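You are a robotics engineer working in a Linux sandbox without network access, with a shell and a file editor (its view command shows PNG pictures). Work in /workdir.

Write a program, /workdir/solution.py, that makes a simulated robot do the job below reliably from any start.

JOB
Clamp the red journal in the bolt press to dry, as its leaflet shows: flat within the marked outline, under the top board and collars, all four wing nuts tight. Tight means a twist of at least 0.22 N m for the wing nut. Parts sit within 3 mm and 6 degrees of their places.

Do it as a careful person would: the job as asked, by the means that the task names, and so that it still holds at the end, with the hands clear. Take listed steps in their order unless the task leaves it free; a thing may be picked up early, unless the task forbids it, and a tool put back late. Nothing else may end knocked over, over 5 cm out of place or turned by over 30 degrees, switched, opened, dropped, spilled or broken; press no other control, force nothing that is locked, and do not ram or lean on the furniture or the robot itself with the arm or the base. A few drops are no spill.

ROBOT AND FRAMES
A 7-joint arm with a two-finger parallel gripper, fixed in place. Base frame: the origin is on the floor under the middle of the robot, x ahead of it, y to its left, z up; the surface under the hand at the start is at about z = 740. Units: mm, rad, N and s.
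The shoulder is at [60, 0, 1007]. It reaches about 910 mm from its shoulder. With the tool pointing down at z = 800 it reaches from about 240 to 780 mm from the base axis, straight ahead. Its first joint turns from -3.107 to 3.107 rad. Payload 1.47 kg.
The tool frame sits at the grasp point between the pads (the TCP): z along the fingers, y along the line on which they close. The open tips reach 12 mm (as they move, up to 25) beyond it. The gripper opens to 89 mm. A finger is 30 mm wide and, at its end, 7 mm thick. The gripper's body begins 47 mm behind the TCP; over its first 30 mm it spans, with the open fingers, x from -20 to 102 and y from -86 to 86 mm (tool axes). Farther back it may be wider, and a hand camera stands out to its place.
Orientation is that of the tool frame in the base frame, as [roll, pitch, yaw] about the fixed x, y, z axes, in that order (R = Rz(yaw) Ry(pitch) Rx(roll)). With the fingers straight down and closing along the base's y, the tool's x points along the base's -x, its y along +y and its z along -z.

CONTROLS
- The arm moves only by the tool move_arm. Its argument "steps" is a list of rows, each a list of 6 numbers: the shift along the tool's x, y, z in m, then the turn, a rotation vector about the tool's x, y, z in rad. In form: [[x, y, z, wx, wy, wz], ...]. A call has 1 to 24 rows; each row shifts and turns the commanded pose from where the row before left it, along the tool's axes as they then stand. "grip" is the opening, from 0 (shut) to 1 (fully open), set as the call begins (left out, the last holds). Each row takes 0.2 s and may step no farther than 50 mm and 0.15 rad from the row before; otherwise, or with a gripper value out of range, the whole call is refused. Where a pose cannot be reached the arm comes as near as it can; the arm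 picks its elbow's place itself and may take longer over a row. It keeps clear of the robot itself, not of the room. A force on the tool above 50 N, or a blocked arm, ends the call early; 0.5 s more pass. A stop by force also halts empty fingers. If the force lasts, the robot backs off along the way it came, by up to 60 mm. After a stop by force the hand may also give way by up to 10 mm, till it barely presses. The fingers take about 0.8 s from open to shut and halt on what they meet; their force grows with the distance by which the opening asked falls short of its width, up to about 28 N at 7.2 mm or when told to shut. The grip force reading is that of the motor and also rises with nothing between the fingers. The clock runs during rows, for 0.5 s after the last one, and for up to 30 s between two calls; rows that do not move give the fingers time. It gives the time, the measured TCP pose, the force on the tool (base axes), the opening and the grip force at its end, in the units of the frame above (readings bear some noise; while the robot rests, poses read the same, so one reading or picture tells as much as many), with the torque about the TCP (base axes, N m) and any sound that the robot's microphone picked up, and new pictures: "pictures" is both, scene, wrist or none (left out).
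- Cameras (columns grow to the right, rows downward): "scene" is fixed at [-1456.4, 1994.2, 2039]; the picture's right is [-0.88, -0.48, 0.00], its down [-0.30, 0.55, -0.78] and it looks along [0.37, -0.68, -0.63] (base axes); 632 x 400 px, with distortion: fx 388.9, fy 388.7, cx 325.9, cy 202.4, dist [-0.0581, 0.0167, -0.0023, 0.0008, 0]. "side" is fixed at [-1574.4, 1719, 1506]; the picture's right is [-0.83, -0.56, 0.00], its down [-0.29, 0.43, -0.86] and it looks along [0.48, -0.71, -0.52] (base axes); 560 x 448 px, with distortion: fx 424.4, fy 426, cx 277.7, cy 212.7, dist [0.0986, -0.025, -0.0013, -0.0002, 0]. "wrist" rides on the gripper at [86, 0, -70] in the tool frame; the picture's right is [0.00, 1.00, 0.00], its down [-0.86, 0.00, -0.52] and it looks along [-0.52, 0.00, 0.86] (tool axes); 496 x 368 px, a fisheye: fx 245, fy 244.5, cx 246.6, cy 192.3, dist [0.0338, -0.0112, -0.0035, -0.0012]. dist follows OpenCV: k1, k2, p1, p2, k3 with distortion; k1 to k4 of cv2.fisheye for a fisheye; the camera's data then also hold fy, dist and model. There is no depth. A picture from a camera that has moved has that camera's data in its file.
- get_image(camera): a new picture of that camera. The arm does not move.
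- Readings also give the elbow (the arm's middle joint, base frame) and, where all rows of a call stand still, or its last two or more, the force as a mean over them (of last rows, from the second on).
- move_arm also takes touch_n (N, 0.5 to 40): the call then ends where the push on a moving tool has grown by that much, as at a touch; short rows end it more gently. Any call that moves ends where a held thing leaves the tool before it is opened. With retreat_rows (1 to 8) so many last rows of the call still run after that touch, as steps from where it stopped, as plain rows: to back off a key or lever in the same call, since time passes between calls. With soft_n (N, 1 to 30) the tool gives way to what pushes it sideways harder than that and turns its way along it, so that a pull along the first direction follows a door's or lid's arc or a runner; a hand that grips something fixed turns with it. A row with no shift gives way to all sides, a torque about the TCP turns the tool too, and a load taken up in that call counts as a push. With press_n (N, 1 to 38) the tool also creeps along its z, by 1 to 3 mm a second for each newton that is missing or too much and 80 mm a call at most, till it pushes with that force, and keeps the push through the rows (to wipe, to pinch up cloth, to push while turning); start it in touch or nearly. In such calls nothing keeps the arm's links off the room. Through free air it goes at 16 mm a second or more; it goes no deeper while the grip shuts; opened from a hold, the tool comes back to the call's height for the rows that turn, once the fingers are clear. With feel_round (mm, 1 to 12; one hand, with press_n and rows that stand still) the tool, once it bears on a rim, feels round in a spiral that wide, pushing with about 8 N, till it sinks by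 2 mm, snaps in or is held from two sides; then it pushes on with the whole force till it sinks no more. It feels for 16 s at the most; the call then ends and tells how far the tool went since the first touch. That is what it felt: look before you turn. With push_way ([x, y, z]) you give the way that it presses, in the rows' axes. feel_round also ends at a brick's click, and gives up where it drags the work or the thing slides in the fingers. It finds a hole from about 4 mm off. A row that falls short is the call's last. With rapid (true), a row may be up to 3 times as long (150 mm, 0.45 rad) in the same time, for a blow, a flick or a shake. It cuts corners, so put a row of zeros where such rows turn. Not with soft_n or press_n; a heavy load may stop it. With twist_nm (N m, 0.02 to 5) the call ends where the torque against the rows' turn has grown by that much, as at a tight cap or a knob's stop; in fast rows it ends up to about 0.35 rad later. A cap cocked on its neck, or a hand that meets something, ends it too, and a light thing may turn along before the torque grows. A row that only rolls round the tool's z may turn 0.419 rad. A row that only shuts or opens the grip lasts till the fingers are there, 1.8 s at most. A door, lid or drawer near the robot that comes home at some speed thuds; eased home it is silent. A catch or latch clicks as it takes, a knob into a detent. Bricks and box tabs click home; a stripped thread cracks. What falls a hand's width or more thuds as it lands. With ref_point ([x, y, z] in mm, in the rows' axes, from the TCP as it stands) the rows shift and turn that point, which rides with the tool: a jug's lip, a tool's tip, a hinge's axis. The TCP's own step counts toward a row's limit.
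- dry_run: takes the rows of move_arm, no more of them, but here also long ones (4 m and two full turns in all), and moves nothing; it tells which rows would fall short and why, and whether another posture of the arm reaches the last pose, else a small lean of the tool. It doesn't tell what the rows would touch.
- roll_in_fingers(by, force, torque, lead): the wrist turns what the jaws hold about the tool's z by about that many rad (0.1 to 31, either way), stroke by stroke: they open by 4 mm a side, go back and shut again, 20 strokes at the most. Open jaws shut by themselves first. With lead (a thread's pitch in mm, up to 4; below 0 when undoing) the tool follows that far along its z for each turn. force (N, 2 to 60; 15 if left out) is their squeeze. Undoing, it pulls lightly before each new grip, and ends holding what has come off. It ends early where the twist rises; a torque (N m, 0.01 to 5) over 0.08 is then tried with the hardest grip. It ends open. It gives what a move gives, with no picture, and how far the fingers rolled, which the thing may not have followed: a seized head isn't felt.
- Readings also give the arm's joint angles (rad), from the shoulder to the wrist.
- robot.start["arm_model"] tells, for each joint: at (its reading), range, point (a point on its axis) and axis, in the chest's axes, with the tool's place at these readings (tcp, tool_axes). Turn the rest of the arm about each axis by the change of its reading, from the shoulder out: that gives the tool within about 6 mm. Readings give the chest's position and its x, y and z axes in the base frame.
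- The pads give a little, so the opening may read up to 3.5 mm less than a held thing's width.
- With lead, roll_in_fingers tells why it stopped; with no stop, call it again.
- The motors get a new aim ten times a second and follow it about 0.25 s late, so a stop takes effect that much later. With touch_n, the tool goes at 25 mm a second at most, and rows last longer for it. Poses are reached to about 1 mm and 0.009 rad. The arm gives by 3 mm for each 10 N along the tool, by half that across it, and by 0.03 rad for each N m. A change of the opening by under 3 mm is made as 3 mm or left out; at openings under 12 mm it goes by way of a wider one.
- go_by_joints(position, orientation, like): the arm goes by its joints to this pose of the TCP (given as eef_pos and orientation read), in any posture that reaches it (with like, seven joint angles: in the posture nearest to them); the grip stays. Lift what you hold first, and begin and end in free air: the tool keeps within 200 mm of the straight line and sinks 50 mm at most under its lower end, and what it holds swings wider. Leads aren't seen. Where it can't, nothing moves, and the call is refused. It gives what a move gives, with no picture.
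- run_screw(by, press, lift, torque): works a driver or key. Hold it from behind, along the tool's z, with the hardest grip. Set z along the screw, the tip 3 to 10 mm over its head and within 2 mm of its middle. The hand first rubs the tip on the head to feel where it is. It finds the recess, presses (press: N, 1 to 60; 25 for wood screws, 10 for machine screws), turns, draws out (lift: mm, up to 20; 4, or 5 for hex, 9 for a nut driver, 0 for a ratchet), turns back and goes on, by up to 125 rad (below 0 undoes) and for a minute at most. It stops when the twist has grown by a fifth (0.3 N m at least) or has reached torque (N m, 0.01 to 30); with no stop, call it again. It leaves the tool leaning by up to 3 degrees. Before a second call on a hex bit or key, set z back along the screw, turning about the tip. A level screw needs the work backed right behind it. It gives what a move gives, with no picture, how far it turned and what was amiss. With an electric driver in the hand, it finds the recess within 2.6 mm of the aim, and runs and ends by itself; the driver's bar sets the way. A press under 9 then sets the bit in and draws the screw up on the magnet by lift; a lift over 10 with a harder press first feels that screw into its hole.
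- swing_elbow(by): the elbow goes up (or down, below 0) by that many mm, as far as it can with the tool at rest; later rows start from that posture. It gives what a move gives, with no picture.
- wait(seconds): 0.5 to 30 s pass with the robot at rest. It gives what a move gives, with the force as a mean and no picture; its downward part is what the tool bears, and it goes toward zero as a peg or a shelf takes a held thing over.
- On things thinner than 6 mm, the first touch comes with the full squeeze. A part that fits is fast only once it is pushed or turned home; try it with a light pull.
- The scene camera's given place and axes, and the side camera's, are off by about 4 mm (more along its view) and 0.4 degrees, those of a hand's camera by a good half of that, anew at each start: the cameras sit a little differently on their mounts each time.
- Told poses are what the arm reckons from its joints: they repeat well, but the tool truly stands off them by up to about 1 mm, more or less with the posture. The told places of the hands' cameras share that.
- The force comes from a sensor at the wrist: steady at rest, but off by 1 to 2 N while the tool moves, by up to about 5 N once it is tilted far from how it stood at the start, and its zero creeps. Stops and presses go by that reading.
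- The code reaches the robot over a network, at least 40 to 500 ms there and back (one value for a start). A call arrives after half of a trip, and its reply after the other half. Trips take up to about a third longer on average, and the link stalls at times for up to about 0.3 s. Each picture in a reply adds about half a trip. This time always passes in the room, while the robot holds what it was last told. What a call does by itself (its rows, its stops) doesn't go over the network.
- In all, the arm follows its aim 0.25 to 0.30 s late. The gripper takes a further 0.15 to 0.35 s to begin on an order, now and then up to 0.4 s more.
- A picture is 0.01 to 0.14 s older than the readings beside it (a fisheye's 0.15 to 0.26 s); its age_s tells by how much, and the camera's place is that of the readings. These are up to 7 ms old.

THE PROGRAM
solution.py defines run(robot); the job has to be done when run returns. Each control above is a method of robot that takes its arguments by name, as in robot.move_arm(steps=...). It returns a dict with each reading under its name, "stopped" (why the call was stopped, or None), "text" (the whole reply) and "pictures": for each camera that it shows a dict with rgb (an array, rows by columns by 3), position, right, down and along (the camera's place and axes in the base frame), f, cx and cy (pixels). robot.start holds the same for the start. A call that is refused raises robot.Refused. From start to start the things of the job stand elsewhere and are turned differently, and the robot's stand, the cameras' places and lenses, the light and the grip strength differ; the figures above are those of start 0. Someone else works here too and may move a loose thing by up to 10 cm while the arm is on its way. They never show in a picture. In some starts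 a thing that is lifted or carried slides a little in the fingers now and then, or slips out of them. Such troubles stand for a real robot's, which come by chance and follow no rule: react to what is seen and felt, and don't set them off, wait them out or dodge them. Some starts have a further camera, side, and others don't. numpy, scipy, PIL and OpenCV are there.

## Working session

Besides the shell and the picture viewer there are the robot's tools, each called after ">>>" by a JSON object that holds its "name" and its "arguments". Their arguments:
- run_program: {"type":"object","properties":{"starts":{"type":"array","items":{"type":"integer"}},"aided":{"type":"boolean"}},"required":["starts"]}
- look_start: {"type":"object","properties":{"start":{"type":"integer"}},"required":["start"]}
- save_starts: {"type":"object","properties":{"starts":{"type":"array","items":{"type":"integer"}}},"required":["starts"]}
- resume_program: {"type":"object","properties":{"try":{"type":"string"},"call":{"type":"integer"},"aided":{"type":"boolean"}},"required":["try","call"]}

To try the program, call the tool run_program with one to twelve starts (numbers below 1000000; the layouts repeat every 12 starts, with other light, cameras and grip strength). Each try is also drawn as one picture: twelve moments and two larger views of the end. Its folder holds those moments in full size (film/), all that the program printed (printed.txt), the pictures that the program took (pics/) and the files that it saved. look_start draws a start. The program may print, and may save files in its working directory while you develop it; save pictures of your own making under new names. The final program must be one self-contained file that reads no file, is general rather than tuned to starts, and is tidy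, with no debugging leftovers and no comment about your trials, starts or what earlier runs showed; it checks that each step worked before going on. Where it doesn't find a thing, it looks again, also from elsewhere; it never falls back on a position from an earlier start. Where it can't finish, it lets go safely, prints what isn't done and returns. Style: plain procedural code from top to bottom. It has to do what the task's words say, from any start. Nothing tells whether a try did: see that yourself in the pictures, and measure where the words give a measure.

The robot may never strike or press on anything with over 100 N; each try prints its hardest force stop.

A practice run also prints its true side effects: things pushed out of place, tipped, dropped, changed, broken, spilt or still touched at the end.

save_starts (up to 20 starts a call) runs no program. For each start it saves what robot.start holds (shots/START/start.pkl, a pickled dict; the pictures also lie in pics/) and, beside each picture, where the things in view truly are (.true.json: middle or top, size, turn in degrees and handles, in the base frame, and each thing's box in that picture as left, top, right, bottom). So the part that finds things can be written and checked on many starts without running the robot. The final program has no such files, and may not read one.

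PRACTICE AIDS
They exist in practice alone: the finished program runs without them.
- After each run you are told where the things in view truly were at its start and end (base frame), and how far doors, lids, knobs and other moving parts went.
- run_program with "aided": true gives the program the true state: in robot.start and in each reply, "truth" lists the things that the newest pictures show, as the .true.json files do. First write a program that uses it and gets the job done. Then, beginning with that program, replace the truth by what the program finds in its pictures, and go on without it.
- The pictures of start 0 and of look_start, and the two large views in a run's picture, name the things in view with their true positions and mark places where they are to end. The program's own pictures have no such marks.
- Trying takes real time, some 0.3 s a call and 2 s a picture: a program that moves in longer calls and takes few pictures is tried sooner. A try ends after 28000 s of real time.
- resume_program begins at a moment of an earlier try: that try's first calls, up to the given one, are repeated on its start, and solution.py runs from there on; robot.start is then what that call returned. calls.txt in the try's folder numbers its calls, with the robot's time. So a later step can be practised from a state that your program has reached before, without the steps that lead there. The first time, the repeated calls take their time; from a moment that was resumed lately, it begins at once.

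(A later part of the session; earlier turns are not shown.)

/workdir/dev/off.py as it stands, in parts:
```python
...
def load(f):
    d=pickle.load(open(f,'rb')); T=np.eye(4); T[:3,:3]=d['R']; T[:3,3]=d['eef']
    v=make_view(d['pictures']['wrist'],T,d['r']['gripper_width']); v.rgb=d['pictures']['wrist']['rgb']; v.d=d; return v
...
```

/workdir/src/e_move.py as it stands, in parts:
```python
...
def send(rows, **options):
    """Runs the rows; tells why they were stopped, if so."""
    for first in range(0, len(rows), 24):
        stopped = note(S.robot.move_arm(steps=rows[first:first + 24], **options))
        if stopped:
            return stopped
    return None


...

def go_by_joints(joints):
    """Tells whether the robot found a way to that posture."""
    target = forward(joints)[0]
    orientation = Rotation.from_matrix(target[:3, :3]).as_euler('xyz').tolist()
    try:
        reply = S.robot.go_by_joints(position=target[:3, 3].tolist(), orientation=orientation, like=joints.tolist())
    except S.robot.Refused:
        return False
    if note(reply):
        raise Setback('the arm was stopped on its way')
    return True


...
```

>>> {"name": "run_program", "arguments": {"starts": [412,413,414,415,416,417,418,419,420,421,422,423]}}

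```text
start 412: the program ran to its end; ended at 1846 s after 945 calls; force stops 0; side effects: none; picture: runs/030_start412/film.png
truly, at the start (base frame, mm): bolt press middle [455.0, -123.0, 790.0], turned -177.0 degrees; red journal middle [575.0, 20.0, 801.0], turned 179.0 degrees; top board middle [547.0, -391.0, 762.0], turned -14.0 degrees; black collar middle [370.0, 31.0, 746.0], turned 20.0 degrees; black collar middle [655.0, -76.0, 746.0], turned 101.0 degrees; black collar middle [313.0, 6.0, 746.0], turned -34.0 degrees; black collar middle [424.0, 12.0, 746.0], turned 19.0 degrees; wing nut middle [628.0, -132.0, 748.0], turned 116.0 degrees; wing nut middle [744.0, 148.0, 748.0], turned -100.0 degrees; wing nut middle [476.0, 140.0, 748.0], turned 147.0 degrees; wing nut middle [653.0, -208.0, 748.0], turned -98.0 degrees; book rest middle [575.0, 20.0, 760.0], turned -91.0 degrees
truly, at the end (base frame, mm): bolt press middle [455.0, -123.0, 790.0], turned -177.0 degrees; red journal middle [455.0, -123.0, 786.0], turned -177.0 degrees; top board middle [455.0, -122.0, 820.0], turned 3.0 degrees; black collar middle [364.0, -175.0, 820.0], turned -63.0 degrees; black collar middle [359.0, -80.0, 820.0], turned 118.0 degrees; black collar middle [551.0, -165.0, 820.0], turned -64.0 degrees; black collar middle [546.0, -69.0, 820.0], turned 7.0 degrees; wing nut middle [546.0, -69.0, 837.0], turned -113.0 degrees; wing nut middle [359.0, -80.0, 837.0], turned -119.0 degrees; wing nut middle [552.0, -165.0, 837.0], turned -121.0 degrees; wing nut middle [364.0, -176.0, 837.0], turned -130.0 degrees; book rest middle [575.0, 20.0, 760.0], turned -91.0 degrees; press leaflet middle [860.0, -229.0, 873.0], turned -86.0 degrees
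The journal is clamped and all four wing nuts are tight.

start 413: the program ran to its end; ended at 2027 s after 1031 calls; force stops 0; side effects: none; picture: runs/030_start413/film.png
truly, at the start (base frame, mm): bolt press middle [554.0, -126.0, 790.0], turned 100.0 degrees; red journal middle [615.0, 55.0, 801.0], turned -180.0 degrees; top board middle [591.0, -388.0, 762.0], turned 13.0 degrees; black collar middle [723.0, -146.0, 746.0], turned -101.0 degrees; black collar middle [408.0, -29.0, 746.0], turned 166.0 degrees; black collar middle [650.0, 146.0, 746.0], turned -58.0 degrees; black collar middle [724.0, 0.0, 746.0], turned -49.0 degrees; wing nut middle [603.0, 129.0, 748.0], turned -78.0 degrees; wing nut middle [515.0, 153.0, 748.0], turned -52.0 degrees; wing nut middle [714.0, 202.0, 748.0], turned 25.0 degrees; book rest middle [615.0, 55.0, 760.0], turned -90.0 degrees
truly, at the end (base frame, mm): bolt press middle [553.0, -126.0, 790.0], turned 100.0 degrees; red journal middle [553.0, -125.0, 786.0], turned 101.0 degrees; top board middle [554.0, -126.0, 820.0], turned 100.0 degrees; black collar middle [617.0, -210.0, 820.0], turned -87.0 degrees; black collar middle [489.0, -42.0, 820.0], turned 94.0 degrees; black collar middle [583.0, -25.0, 820.0], turned -113.0 degrees; black collar middle [522.0, -227.0, 820.0], turned -57.0 degrees; wing nut middle [583.0, -25.0, 837.0], turned -122.0 degrees; wing nut middle [617.0, -210.0, 837.0], turned -121.0 degrees; wing nut middle [488.0, -42.0, 837.0], turned 68.0 degrees; wing nut middle [523.0, -227.0, 837.0], turned -126.0 degrees; book rest middle [615.0, 55.0, 760.0], turned -90.0 degrees; press leaflet middle [891.0, -141.0, 873.0], turned -81.0 degrees
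The journal is clamped and all four wing nuts are tight.

start 414: the program ran to its end; ended at 1890 s after 994 calls; force stops 0; side effects: none; picture: runs/030_start414/film.png
truly, at the start (base frame, mm): bolt press middle [571.0, 29.0, 790.0], turned -92.0 degrees; red journal middle [574.0, 226.0, 801.0], turned 144.0 degrees; top board middle [498.0, -222.0, 762.0], turned -21.0 degrees; black collar middle [362.0, 27.0, 746.0], turned 135.0 degrees; black collar middle [841.0, 348.0, 746.0], turned -126.0 degrees; black collar middle [683.0, 243.0, 746.0], turned 37.0 degrees; black collar middle [688.0, -7.0, 746.0], turned 44.0 degrees; wing nut middle [569.0, 344.0, 748.0], turned 28.0 degrees; wing nut middle [729.0, 94.0, 748.0], turned -148.0 degrees; wing nut middle [399.0, 231.0, 748.0], turned 75.0 degrees; wing nut middle [736.0, -105.0, 748.0], turned -22.0 degrees; book rest middle [574.0, 226.0, 760.0], turned -126.0 degrees
truly, at the end (base frame, mm): bolt press middle [570.0, 29.0, 790.0], turned -92.0 degrees; red journal middle [571.0, 28.0, 786.0], turned 88.0 degrees; top board middle [570.0, 29.0, 820.0], turned 88.0 degrees; black collar middle [621.0, 120.0, 820.0], turned 171.0 degrees; black collar middle [519.0, -64.0, 820.0], turned -112.0 degrees; black collar middle [615.0, -66.0, 820.0], turned 36.0 degrees; black collar middle [524.0, 124.0, 820.0], turned 26.0 degrees; wing nut middle [519.0, -64.0, 837.0], turned -109.0 degrees; wing nut middle [525.0, 124.0, 837.0], turned 90.0 degrees; wing nut middle [621.0, 121.0, 837.0], turned -90.0 degrees; wing nut middle [615.0, -67.0, 837.0], turned -108.0 degrees; book rest middle [574.0, 226.0, 760.0], turned -126.0 degrees; press leaflet middle [879.0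, 62.0, 873.0], turned -90.0 degrees
Setback: the collar isn't where it was.
The journal is clamped and all four wing nuts are tight.

start 415: the program ran to its end; ended at 1941 s after 1047 calls; force stops 0; side effects: none; picture: runs/030_start415/film.png
truly, at the start (base frame, mm): bolt press middle [623.0, -171.0, 790.0], turned -161.0 degrees; red journal middle [566.0, 2.0, 801.0], turned -175.0 degrees; top board middle [500.0, -410.0, 762.0], turned 36.0 degrees; black collar middle [731.0, -5.0, 746.0], turned -73.0 degrees; black collar middle [480.0, 164.0, 746.0], turned -60.0 degrees; black collar middle [764.0, 164.0, 746.0], turned -104.0 degrees; black collar middle [363.0, -103.0, 746.0], turned 27.0 degrees; wing nut middle [549.0, 94.0, 748.0], turned 35.0 degrees; wing nut middle [831.0, 91.0, 748.0], turned -12.0 degrees; wing nut middle [306.0, 71.0, 748.0], turned -12.0 degrees; wing nut middle [651.0, 129.0, 748.0], turned 171.0 degrees; book rest middle [566.0, 2.0, 760.0], turned -85.0 degrees
truly, at the end (base frame, mm): bolt press middle [622.0, -170.0, 790.0], turned -161.0 degrees; red journal middle [623.0, -170.0, 786.0], turned -161.0 degrees; top board middle [623.0, -170.0, 820.0], turned -161.0 degrees; black collar middle [695.0, -94.0, 820.0], turned -130.0 degrees; black collar middle [517.0, -154.0, 820.0], turned -79.0 degrees; black collar middle [727.0, -185.0, 820.0], turned -136.0 degrees; black collar middle [549.0, -246.0, 820.0], turned 16.0 degrees; wing nut middle [696.0, -94.0, 837.0], turned -111.0 degrees; wing nut middle [727.0, -185.0, 837.0], turned 62.0 degrees; wing nut middle [518.0, -155.0, 837.0], turned -117.0 degrees; wing nut middle [549.0, -246.0, 837.0], turned 52.0 degrees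; press leaflet middle [876.0, -177.0, 873.0], turned -90.0 degrees; book rest middle [566.0, 2.0, 760.0], turned -85.0 degrees; brass rule middle [595.0, -580.0, 756.0], turned 0.0 degrees; letter a type middle [573.0, -630.0, 756.0], turned -88.0 degrees
Setback: the nut slipped in the fingers.
The journal is clamped and all four wing nuts are tight.

start 416: the program ran to its end; ended at 2101 s after 1100 calls; force stops 0; side effects: none; picture: runs/030_start416/film.png
truly, at the start (base frame, mm): bolt press middle [464.0, 5.0, 790.0], turned 56.0 degrees; red journal middle [602.0, 208.0, 801.0], turned 155.0 degrees; top board middle [459.0, -228.0, 762.0], turned -170.0 degrees; black collar middle [675.0, 16.0, 746.0], turned 26.0 degrees; wing nut middle [336.0, 282.0, 748.0], turned -55.0 degrees; wing nut middle [710.0, 65.0, 748.0], turned -164.0 degrees; wing nut middle [411.0, 270.0, 748.0], turned 40.0 degrees; wing nut middle [423.0, 200.0, 748.0], turned 68.0 degrees; brass rule middle [595.0, -380.0, 756.0], turned 0.0 degrees; letter e type middle [505.0, -430.0, 756.0], turned -86.0 degrees; letter a type middle [573.0, -430.0, 756.0], turned -88.0 degrees
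truly, at the end (base frame, mm): bolt press middle [462.0, 6.0, 790.0], turned 55.0 degrees; red journal middle [462.0, 6.0, 786.0], turned 54.0 degrees; top board middle [463.0, 6.0, 820.0], turned -125.0 degrees; black collar middle [447.0, -98.0, 820.0], turned 28.0 degrees; black collar middle [368.0, -43.0, 820.0], turned 51.0 degrees; black collar middle [556.0, 55.0, 820.0], turned -86.0 degrees; black collar middle [477.0, 111.0, 820.0], turned 58.0 degrees; wing nut middle [368.0, -43.0, 837.0], turned -113.0 degrees; wing nut middle [447.0, -99.0, 837.0], turned -119.0 degrees; wing nut middle [555.0, 55.0, 837.0], turned -98.0 degrees; wing nut middle [477.0, 110.0, 837.0], turned -91.0 degrees; book rest middle [602.0, 208.0, 760.0], turned -115.0 degrees; press leaflet middle [848.0, 28.0, 873.0], turned -91.0 degrees; brass rule middle [595.0, -380.0, 756.0], turned 0.0 degrees
truly, parts that move: brown mailer right front ear turns from 90 (shut) to 0 (open) degrees: -0 at the start, -0 to -0 on the way, -0 at the end
The journal is clamped and all four wing nuts are tight.

start 417: the program ran to its end; ended at 2450 s after 1265 calls; force stops 0; side effects: none; picture: runs/030_start417/film.png
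truly, at the start (base frame, mm): bolt press middle [545.0, -87.0, 790.0], turned 11.0 degrees; red journal middle [568.0, 66.0, 801.0], turned -177.0 degrees; top board middle [508.0, -309.0, 762.0], turned -155.0 degrees; black collar middle [664.0, 179.0, 746.0], turned 18.0 degrees; black collar middle [749.0, 76.0, 746.0], turned 164.0 degrees; black collar middle [720.0, 25.0, 746.0], turned 79.0 degrees; black collar middle [668.0, 116.0, 746.0], turned -5.0 degrees; wing nut middle [495.0, 156.0, 748.0], turned -114.0 degrees; wing nut middle [431.0, 79.0, 748.0], turned -138.0 degrees; wing nut middle [516.0, 233.0, 748.0], turned -32.0 degrees; wing nut middle [806.0, 131.0, 748.0], turned 88.0 degrees; book rest middle [568.0, 66.0, 760.0], turned -87.0 degrees
truly, at the end (base frame, mm): bolt press middle [544.0, -86.0, 790.0], turned 11.0 degrees; red journal middle [544.0, -85.0, 786.0], turned -169.0 degrees; top board middle [545.0, -85.0, 820.0], turned -169.0 degrees; black collar middle [443.0, -56.0, 820.0], turned 13.0 degrees; black collar middle [646.0, -116.0, 820.0], turned -169.0 degrees; black collar middle [628.0, -21.0, 820.0], turned 26.0 degrees; black collar middle [462.0, -151.0, 820.0], turned -22.0 degrees; wing nut middle [461.0, -151.0, 837.0], turned 56.0 degrees; wing nut middle [628.0, -21.0, 837.0], turned 75.0 degrees; wing nut middle [646.0, -116.0, 837.0], turned 63.0 degrees; wing nut middle [443.0, -57.0, 837.0], turned -110.0 degrees; book rest middle [568.0, 66.0, 760.0], turned -87.0 degrees; press leaflet middle [862.0, -129.0, 873.0], turned -85.0 degrees; brass rule middle [595.0, -530.0, 756.0], turned 0.0 degrees
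Setback: the collar isn't where it was.
Setback: the nut slipped in the fingers.
Setback: the fingers met something on their way down to the nut.
Setback: the nut slipped in the fingers.
The journal is clamped and all four wing nuts are tight.

start 418: the program ran to its end; ended at 1998 s after 1054 calls; force stops 0; side effects: none; picture: runs/030_start418/film.png
truly, at the start (base frame, mm): bolt press middle [609.0, -184.0, 790.0], turned -126.0 degrees; red journal middle [590.0, 15.0, 801.0], turned -176.0 degrees; top board middle [676.0, -425.0, 762.0], turned -166.0 degrees; black collar middle [407.0, -49.0, 746.0], turned 125.0 degrees; black collar middle [600.0, 119.0, 746.0], turned 25.0 degrees; black collar middle [773.0, -79.0, 746.0], turned 167.0 degrees; black collar middle [536.0, 95.0, 746.0], turned -129.0 degrees; wing nut middle [461.0, 177.0, 748.0], turned -62.0 degrees; wing nut middle [706.0, -7.0, 748.0], turned 169.0 degrees; wing nut middle [757.0, 70.0, 748.0], turned 85.0 degrees
truly, at the end (base frame, mm): bolt press middle [608.0, -183.0, 790.0], turned -126.0 degrees; red journal middle [608.0, -183.0, 786.0], turned 54.0 degrees; top board middle [607.0, -184.0, 820.0], turned -126.0 degrees; black collar middle [592.0, -287.0, 820.0], turned 124.0 degrees; black collar middle [514.0, -230.0, 820.0], turned 7.0 degrees; black collar middle [625.0, -78.0, 820.0], turned 149.0 degrees; black collar middle [703.0, -135.0, 820.0], turned -131.0 degrees; wing nut middle [514.0, -231.0, 837.0], turned -131.0 degrees; wing nut middle [592.0, -287.0, 837.0], turned 32.0 degrees; wing nut middle [702.0, -135.0, 837.0], turned -111.0 degrees; wing nut middle [624.0, -79.0, 837.0], turned 73.0 degrees; book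 rest middle [590.0, 15.0, 760.0], turned -86.0 degrees; press leaflet middle [932.0, -170.0, 873.0], turned -90.0 degrees
Setback: the fingers didn't close on the nut.
The journal is clamped and all four wing nuts are tight.

start 419: the program ran to its end; ended at 1906 s after 947 calls; force stops 0; side effects: none; picture: runs/030_start419/film.png
truly, at the start (base frame, mm): bolt press middle [540.0, -170.0, 790.0], turned -90.0 degrees; red journal middle [550.0, 6.0, 801.0], turned -179.0 degrees; top board middle [616.0, -396.0, 762.0], turned -163.0 degrees; black collar middle [398.0, -164.0, 746.0], turned -82.0 degrees; black collar middle [442.0, 32.0, 746.0], turned -44.0 degrees; black collar middle [375.0, 5.0, 746.0], turned 67.0 degrees; black collar middle [657.0, -79.0, 746.0], turned 42.0 degrees; wing nut middle [728.0, 165.0, 748.0], turned -44.0 degrees; wing nut middle [699.0, 88.0, 748.0], turned -158.0 degrees; wing nut middle [721.0, -17.0, 748.0], turned -119.0 degrees
truly, at the end (base frame, mm): bolt press middle [538.0, -169.0, 790.0], turned -89.0 degrees; red journal middle [536.0, -168.0, 786.0], turned -90.0 degrees; top board middle [538.0, -169.0, 820.0], turned -89.0 degrees; black collar middle [587.0, -262.0, 820.0], turned -26.0 degrees; black collar middle [492.0, -264.0, 820.0], turned -77.0 degrees; black collar middle [584.0, -74.0, 820.0], turned 67.0 degrees; black collar middle [488.0, -76.0, 820.0], turned -16.0 degrees; wing nut middle [584.0, -74.0, 837.0], turned -110.0 degrees; wing nut middle [488.0, -76.0, 837.0], turned -113.0 degrees; wing nut middle [491.0, -264.0, 837.0], turned -152.0 degrees; wing nut middle [587.0, -262.0, 837.0], turned 51.0 degrees; book rest middle [550.0, 6.0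, 760.0], turned -89.0 degrees; press leaflet middle [882.0, -170.0, 873.0], turned -90.0 degrees
Setback: the nut slipped in the fingers.
The journal is clamped and all four wing nuts are tight.

start 420: the program ran to its end; ended at 713 s after 413 calls; force stops 21, the hardest at 80 N; side effects: top board is still touched; collar is still touched; picture: runs/030_start420/film.png
truly, at the start (base frame, mm): bolt press middle [549.0, -85.0, 790.0], turned 12.0 degrees; red journal middle [565.0, 76.0, 801.0], turned 176.0 degrees; top board middle [549.0, -314.0, 762.0], turned -152.0 degrees; black collar middle [380.0, -33.0, 746.0], turned -26.0 degrees; black collar middle [738.0, 62.0, 746.0], turned 89.0 degrees; black collar middle [365.0, 69.0, 746.0], turned 100.0 degrees; black collar middle [767.0, 137.0, 746.0], turned 74.0 degrees; wing nut middle [531.0, 172.0, 748.0], turned -68.0 degrees; wing nut middle [594.0, 180.0, 748.0], turned 38.0 degrees; wing nut middle [700.0, 114.0, 748.0], turned -154.0 degrees; wing nut middle [691.0, 226.0, 748.0], turned -135.0 degrees; book rest middle [565.0, 76.0, 760.0], turned -94.0 degrees
truly, at the end (base frame, mm): bolt press middle [550.0, -85.0, 790.0], turned 12.0 degrees; red journal middle [554.0, -87.0, 786.0], turned -169.0 degrees; top board middle [551.0, -86.0, 820.0], turned 12.0 degrees; black collar middle [599.0, -100.0, 848.0], turned 12.0 degrees; black collar middle [767.0, 137.0, 746.0], turned 74.0 degrees; wing nut middle [531.0, 172.0, 748.0], turned -68.0 degrees; wing nut middle [594.0, 180.0, 748.0], turned 38.0 degrees; wing nut middle [700.0, 114.0, 748.0], turned -154.0 degrees; wing nut middle [691.0, 226.0, 748.0], turned -135.0 degrees; book rest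 middle [564.0, 75.0, 760.0], turned -94.0 degrees; press leaflet middle [882.0, -106.0, 873.0], turned -90.0 degrees; brass rule middle [595.0, -530.0, 756.0], turned 0.0 degrees
Setback: the outline isn't seen clearly.
Setback: the press isn't where it was.
Setback: the press isn't where it was.
Setback: the press isn't where it was.
Setback: the hand met something.
Setback: the hand met something.
Setback: the hand met something.
Setback: the hand met something.
Setback: the hand met something.
Setback: the hand met something.
Setback: the hand met something.
Setback: the hand met something.
Setback: the hand met something.
Setback: the hand met something.
Setback: the hand met something.
Setback: the hand met something.
Setback: the hand met something.
Setback: the hand met something.
Setback: the hand met something.
Setback: the hand met something.
Setback: the hand met something.
Setback: the hand met something.
Setback: the hand met something.
Setback: the hand met something.
The hand could not be moved clear.
Not done: putting on all collars; putting on all wing nuts; tightening the wing nuts.

start 421: the program ran to its end; ended at 1943 s after 988 calls; force stops 0; side effects: none; picture: runs/030_start421/film.png
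truly, at the start (base frame, mm): bolt press middle [597.0, -27.0, 790.0], turned -89.0 degrees; red journal middle [620.0, 154.0, 801.0], turned -177.0 degrees; top board middle [526.0, -282.0, 762.0], turned 174.0 degrees; black collar middle [781.0, 238.0, 746.0], turned -29.0 degrees; black collar middle [710.0, 88.0, 746.0], turned 89.0 degrees; black collar middle [483.0, -92.0, 746.0], turned 126.0 degrees; black collar middle [730.0, -57.0, 746.0], turned 78.0 degrees; wing nut middle [404.0, 156.0, 748.0], turned 140.0 degrees; wing nut middle [382.0, 71.0, 748.0], turned -99.0 degrees; wing nut middle [790.0, 112.0, 748.0], turned 156.0 degrees; wing nut middle [495.0, 79.0, 748.0], turned 95.0 degrees; book rest middle [620.0, 154.0, 760.0], turned -87.0 degrees
truly, at the end (base frame, mm): bolt press middle [597.0, -27.0, 790.0], turned -89.0 degrees; red journal middle [597.0, -28.0, 786.0], turned 91.0 degrees; top board middle [597.0, -28.0, 820.0], turned -89.0 degrees; black collar middle [643.0, 68.0, 820.0], turned 2.0 degrees; black collar middle [551.0, -121.0, 820.0], turned 62.0 degrees; black collar middle [647.0, -120.0, 820.0], turned 104.0 degrees; black collar middle [547.0, 66.0, 820.0], turned 85.0 degrees; wing nut middle [643.0, 68.0, 837.0], turned -127.0 degrees; wing nut middle [547.0, 66.0, 837.0], turned -98.0 degrees; wing nut middle [551.0, -122.0, 837.0], turned 76.0 degrees; wing nut middle [647.0, -120.0, 837.0], turned -102.0 degrees; book rest middle [620.0, 154.0, 760.0], turned -87.0 degrees; press leaflet middle [931.0, -10.0, 873.0], turned -90.0 degrees
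The journal is clamped and all four wing nuts are tight.

start 422: the program ran to its end; ended at 1746 s after 943 calls; force stops 0; side effects: none; picture: runs/030_start422/film.png
truly, at the start (base frame, mm): bolt press middle [530.0, -202.0, 790.0], turned 16.0 degrees; red journal middle [547.0, 2.0, 801.0], turned -177.0 degrees; top board middle [633.0, -430.0, 762.0], turned 170.0 degrees; black collar middle [780.0, -119.0, 746.0], turned -74.0 degrees; black collar middle [723.0, -167.0, 746.0], turned 90.0 degrees; wing nut middle [354.0, 43.0, 748.0], turned -156.0 degrees; wing nut middle [612.0, 141.0, 751.0], turned 38.0 degrees
truly, at the end (base frame, mm): bolt press middle [529.0, -201.0, 790.0], turned 16.0 degrees; red journal middle [529.0, -201.0, 786.0], turned -164.0 degrees; top board middle [529.0, -202.0, 820.0], turned -164.0 degrees; black collar middle [427.0, -182.0, 820.0], turned 93.0 degrees; black collar middle [453.0, -274.0, 820.0], turned -104.0 degrees; black collar middle [607.0, -129.0, 820.0], turned 67.0 degrees; black collar middle [633.0, -221.0, 820.0], turned 135.0 degrees; wing nut middle [453.0, -274.0, 837.0], turned -168.0 degrees; wing nut middle [633.0, -221.0, 837.0], turned 69.0 degrees; wing nut middle [426.0, -182.0, 837.0], turned 20.0 degrees; wing nut middle [606.0, -129.0, 837.0], turned -103.0 degrees; book rest middle [547.0, 2.0, 760.0], turned -87.0 degrees; brass rule middle [645.0, -580.0, 756.0], turned 0.0 degrees; press leaflet middle [927.0, -194.0, 873.0], turned -88.0 degrees
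The journal is clamped and all four wing nuts are tight.

start 423: the program ran to its end; ended at 1999 s after 1059 calls; force stops 0; side effects: none; picture: runs/030_start423/film.png
truly, at the start (base frame, mm): bolt press middle [539.0, -161.0, 790.0], turned -173.0 degrees; red journal middle [528.0, 35.0, 801.0], turned 157.0 degrees; top board middle [530.0, -391.0, 762.0], turned -146.0 degrees; black collar middle [363.0, -99.0, 746.0], turned -9.0 degrees; black collar middle [377.0, 17.0, 746.0], turned 144.0 degrees; black collar middle [706.0, -52.0, 746.0], turned -149.0 degrees; black collar middle [704.0, -109.0, 746.0], turned -123.0 degrees; wing nut middle [693.0, 8.0, 748.0], turned -21.0 degrees; wing nut middle [635.0, -50.0, 748.0], turned -176.0 degrees; wing nut middle [575.0, 168.0, 748.0], turned -113.0 degrees; wing nut middle [731.0, 123.0, 748.0], turned 144.0 degrees; book rest middle [528.0, 35.0, 760.0], turned -113.0 degrees; yellow painting t-shirt middle [666.0, 340.0, 775.0], its own corners (two of the hem, then the upper outer ends) [[746.0, 336.0, 742.0], [671.0, 317.0, 741.0], [649.0, 439.0, 741.0], [727.0, 267.0, 743.0]], the middle of its top edge [574.0, 393.0, 742.0], 17% lying open
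truly, at the end (base frame, mm): bolt press middle [539.0, -161.0, 790.0], turned -173.0 degrees; red journal middle [539.0, -161.0, 786.0], turned -173.0 degrees; top board middle [540.0, -160.0, 820.0], turned 8.0 degrees; black collar middle [452.0, -220.0, 820.0], turned -59.0 degrees; black collar middle [440.0, -125.0, 820.0], turned 114.0 degrees; black collar middle [638.0, -195.0, 820.0], turned -157.0 degrees; black collar middle [626.0, -100.0, 820.0], turned 150.0 degrees; wing nut middle [452.0, -220.0, 837.0], turned -131.0 degrees; wing nut middle [626.0, -101.0, 837.0], turned 68.0 degrees; wing nut middle [638.0, -196.0, 837.0], turned 41.0 degrees; wing nut middle [439.0, -125.0, 837.0], turned 63.0 degrees; book rest middle [528.0, 36.0, 760.0], turned -113.0 degrees; press leaflet middle [863.0, -126.0, 873.0], turned -91.0 degrees
Setback: the nut slipped in the fingers.
Setback: the nut slipped in the fingers.
The journal is clamped and all four wing nuts are tight.
```

```bash
cd /workdir && cat > /tmp/t.py <<'E'
import json,glob,os,numpy as np
fs=sorted(glob.glob('/workdir/runs/030_start420/pics/*_wrist.json'),key=lambda f:int(os.path.basename(f).split('_')[0]))
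print([(int(os.path.basename(f).split('_')[0]),[int(x) for x in json.load(open(f))['position']]) for f in fs])
E
python3 /tmp/t.py; tail -70 runs/030_start420/calls.txt | tr '\n' ';' | sed 's/move_arm/m/g; s/go_by_joints/G/g'
```

```text
[(0, [197, 271, 1106]), (4, [418, 0, 1129]), (6, [418, 278, 1128]), (9, [658, 278, 1129]), (13, [658, -2, 1129]), (17, [639, -299, 1129]), (19, [418, -300, 1129]), (23, [490, -5, 993]), (28, [626, -28, 994]), (33, [602, -168, 994]), (38, [466, -143, 994]), (43, [438, 109, 1129]), (47, [438, 389, 1129]), (49, [678, 389, 1129]), (52, [678, 109, 1129]), (55, [658, -189, 1129]), (58, [438, -190, 1129]), (62, [490, -3, 994]), (67, [626, -28, 994]), (72, [602, -168, 994]), (77, [465, -143, 993]), (89, [649, 76, 1000]), (102, [615, 14, 966]), (119, [428, -110, 1129]), (121, [428, 169, 1129]), (125, [667, 170, 1128]), (127, [668, -111, 1129]), (130, [649, -410, 1129]), (134, [427, -410, 1128]), (138, [549, -89, 1013]), (144, [646, 46, 1000]), (147, [647, 68, 1001]), (159, [615, 15, 964]), (173, [418, -1, 1129]), (176, [418, 281, 1128]), (179, [660, 278, 1128]), (183, [659, 1, 1129]), (185, [638, -300, 1129]), (187, [418, -300, 1128]), (191, [547, -85, 1013]), (196, [647, 51, 1000]), (200, [646, 66, 1000]), (210, [614, 13, 964]), (224, [546, -86, 1013]), (237, [548, -87, 1013]), (250, [545, -84, 1014]), (263, [546, -86, 1013]), (271, [548, -86, 1014]), (284, [548, -86, 1013]), (293, [546, -84, 1013]), (306, [545, -85, 1013]), (319, [547, -87, 1014]), (327, [547, -86, 1013]), (332, [477, -345, 947]), (335, [474, -356, 945]), (345, [631, -69, 985]), (357, [438, 108, 1129]), (360, [438, 390, 1129]), (362, [679, 388, 1129]), (365, [679, 111, 1128]), (368, [657, -193, 1129]), (370, [438, -190, 1128]), (374, [814, -117, 1013]), (379, [733, 136, 893]),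 (382, [760, 147, 892]), (394, [810, 74, 976])]
344 603.5 s m;345 605.6 s m;346 606.8 s G;347 608.0 s m;348 608.9 s m;349 610.0 s m;350 612.0 s m;351 614.1 s G;352 615.9 s G;353 617.5 s m;354 618.5 s m;355 620.8 s m;356 622.1 s m;357 623.1 s m;358 625.4 s m;359 627.0 s m;360 628.0 s m;361 630.4 s m;362 631.7 s m;363 632.7 s m;364 635.0 s m;365 636.6 s m;366 637.6 s m;367 639.9 s m;368 641.3 s m;369 642.3 s m;370 644.6 s m;371 646.2 s m;372 647.2 s m;373 649.7 s m;374 651.1 s m;375 652.1 s m;376 654.4 s m;377 656.0 s m;378 656.9 s m;379 659.3 s m;380 660.8 s m;381 661.8 s m;382 664.2 s m;383 665.5 s m;384 666.5 s m;385 668.8 s m;386 670.4 s m;387 671.3 s m;388 673.6 s m;389 675.0 s m;390 676.0 s m;391 678.3 s m;392 679.7 s m;393 680.6 s m;394 683.0 s m;395 684.4 s m;396 685.4 s m;397 687.7 s m;398 689.1 s m;399 690.0 s m;400 692.4 s m;401 694.0 s m;402 694.9 s m;403 697.3 s m;404 698.6 s m;405 699.6 s m;406 701.9 s m;407 703.5 s m;408 704.4 s m;409 706.7 s m;410 708.2 s m;411 709.2 s m;412 711.6 s m;413 713.1 s m;
```

View /workdir/runs/030_start420/film.png

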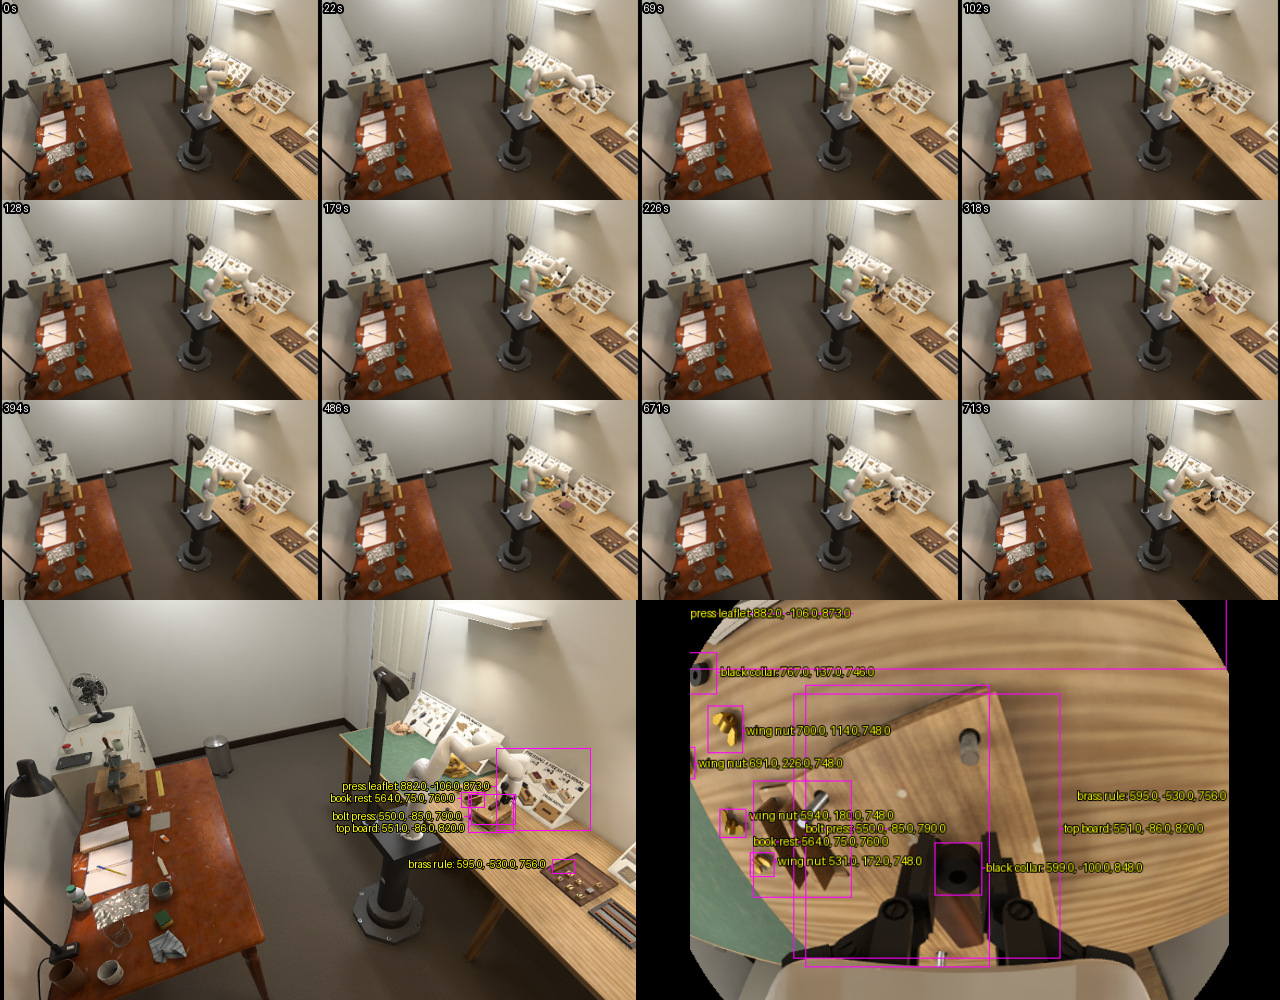

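```bash
cd /workdir && ls && ls dev && wc -l src/* && cmp solution.py dev/final_v1.py && echo same && ls runs/030_start420 && cat runs/030_start420/printed.txt | head -40
```

```text
dev
pics
runs
shots
solution.py
src
src_old1
src_old2
src_old3
start0
cam0.py
close.pk
crops.py
f1.py
f2.py
f3.py
fails.py
feel.py
final_v1.py
jr.py
kin0.py
lay.py
lg.sh
lib0.py
m0.png
m1.png
mk.sh
mont.py
off.py
pk.py
post.py
reg.py
reg2.py
resume.py
rj.py
rs.py
rz.sh
sl2.py
slips.py
stress.py
stress2.py
sub.py
sum.py
t1.py
t10.py
t11.py
t2.py
t20.py
t21.py
t22.py
t23.py
t24.py
t25.py
t26.py
t27.py
t28.py
t29.py
t3.py
t30.py
t31.py
t32.py
t33.py
t34.py
t35.py
t36.py
t37.py
t38.py
t39.py
t4.py
t40.py
t41.py
t42.py
t43.py
t44.py
t45.py
t46.py
t47.py
t48.py
t5.py
t6.py
t7.py
t8.py
t9.py
tail.py
tips.py
trk.py
v.png
v2.png
vw.py
x0.npy
x1.py
  170 src/a_head.py
   74 src/b_arm.py
  233 src/c_see.py
   93 src/d_map.py
  243 src/e_move.py
  175 src/f_find.py
  276 src/g_hand.py
  290 src/h_job.py
   85 src/x_run.py
 1639 total
same
calls.txt
film
film.png
pics
printed.txt
solution.py
Setback: the outline isn't seen clearly.
Setback: the press isn't where it was.
Setback: the press isn't where it was.
Setback: the press isn't where it was.
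Setback: the hand met something.
Setback: the hand met something.
Setback: the hand met something.
Setback: the hand met something.
Setback: the hand met something.
Setback: the hand met something.
Setback: the hand met something.
Setback: the hand met something.
Setback: the hand met something.
Setback: the hand met something.
Setback: the hand met something.
Setback: the hand met something.
Setback: the hand met something.
Setback: the hand met something.
Setback: the hand met something.
Setback: the hand met something.
Setback: the hand met something.
Setback: the hand met something.
Setback: the hand met something.
Setback: the hand met something.
The hand could not be moved clear.
Not done: putting on all collars; putting on all wing nuts; tightening the wing nuts.
```

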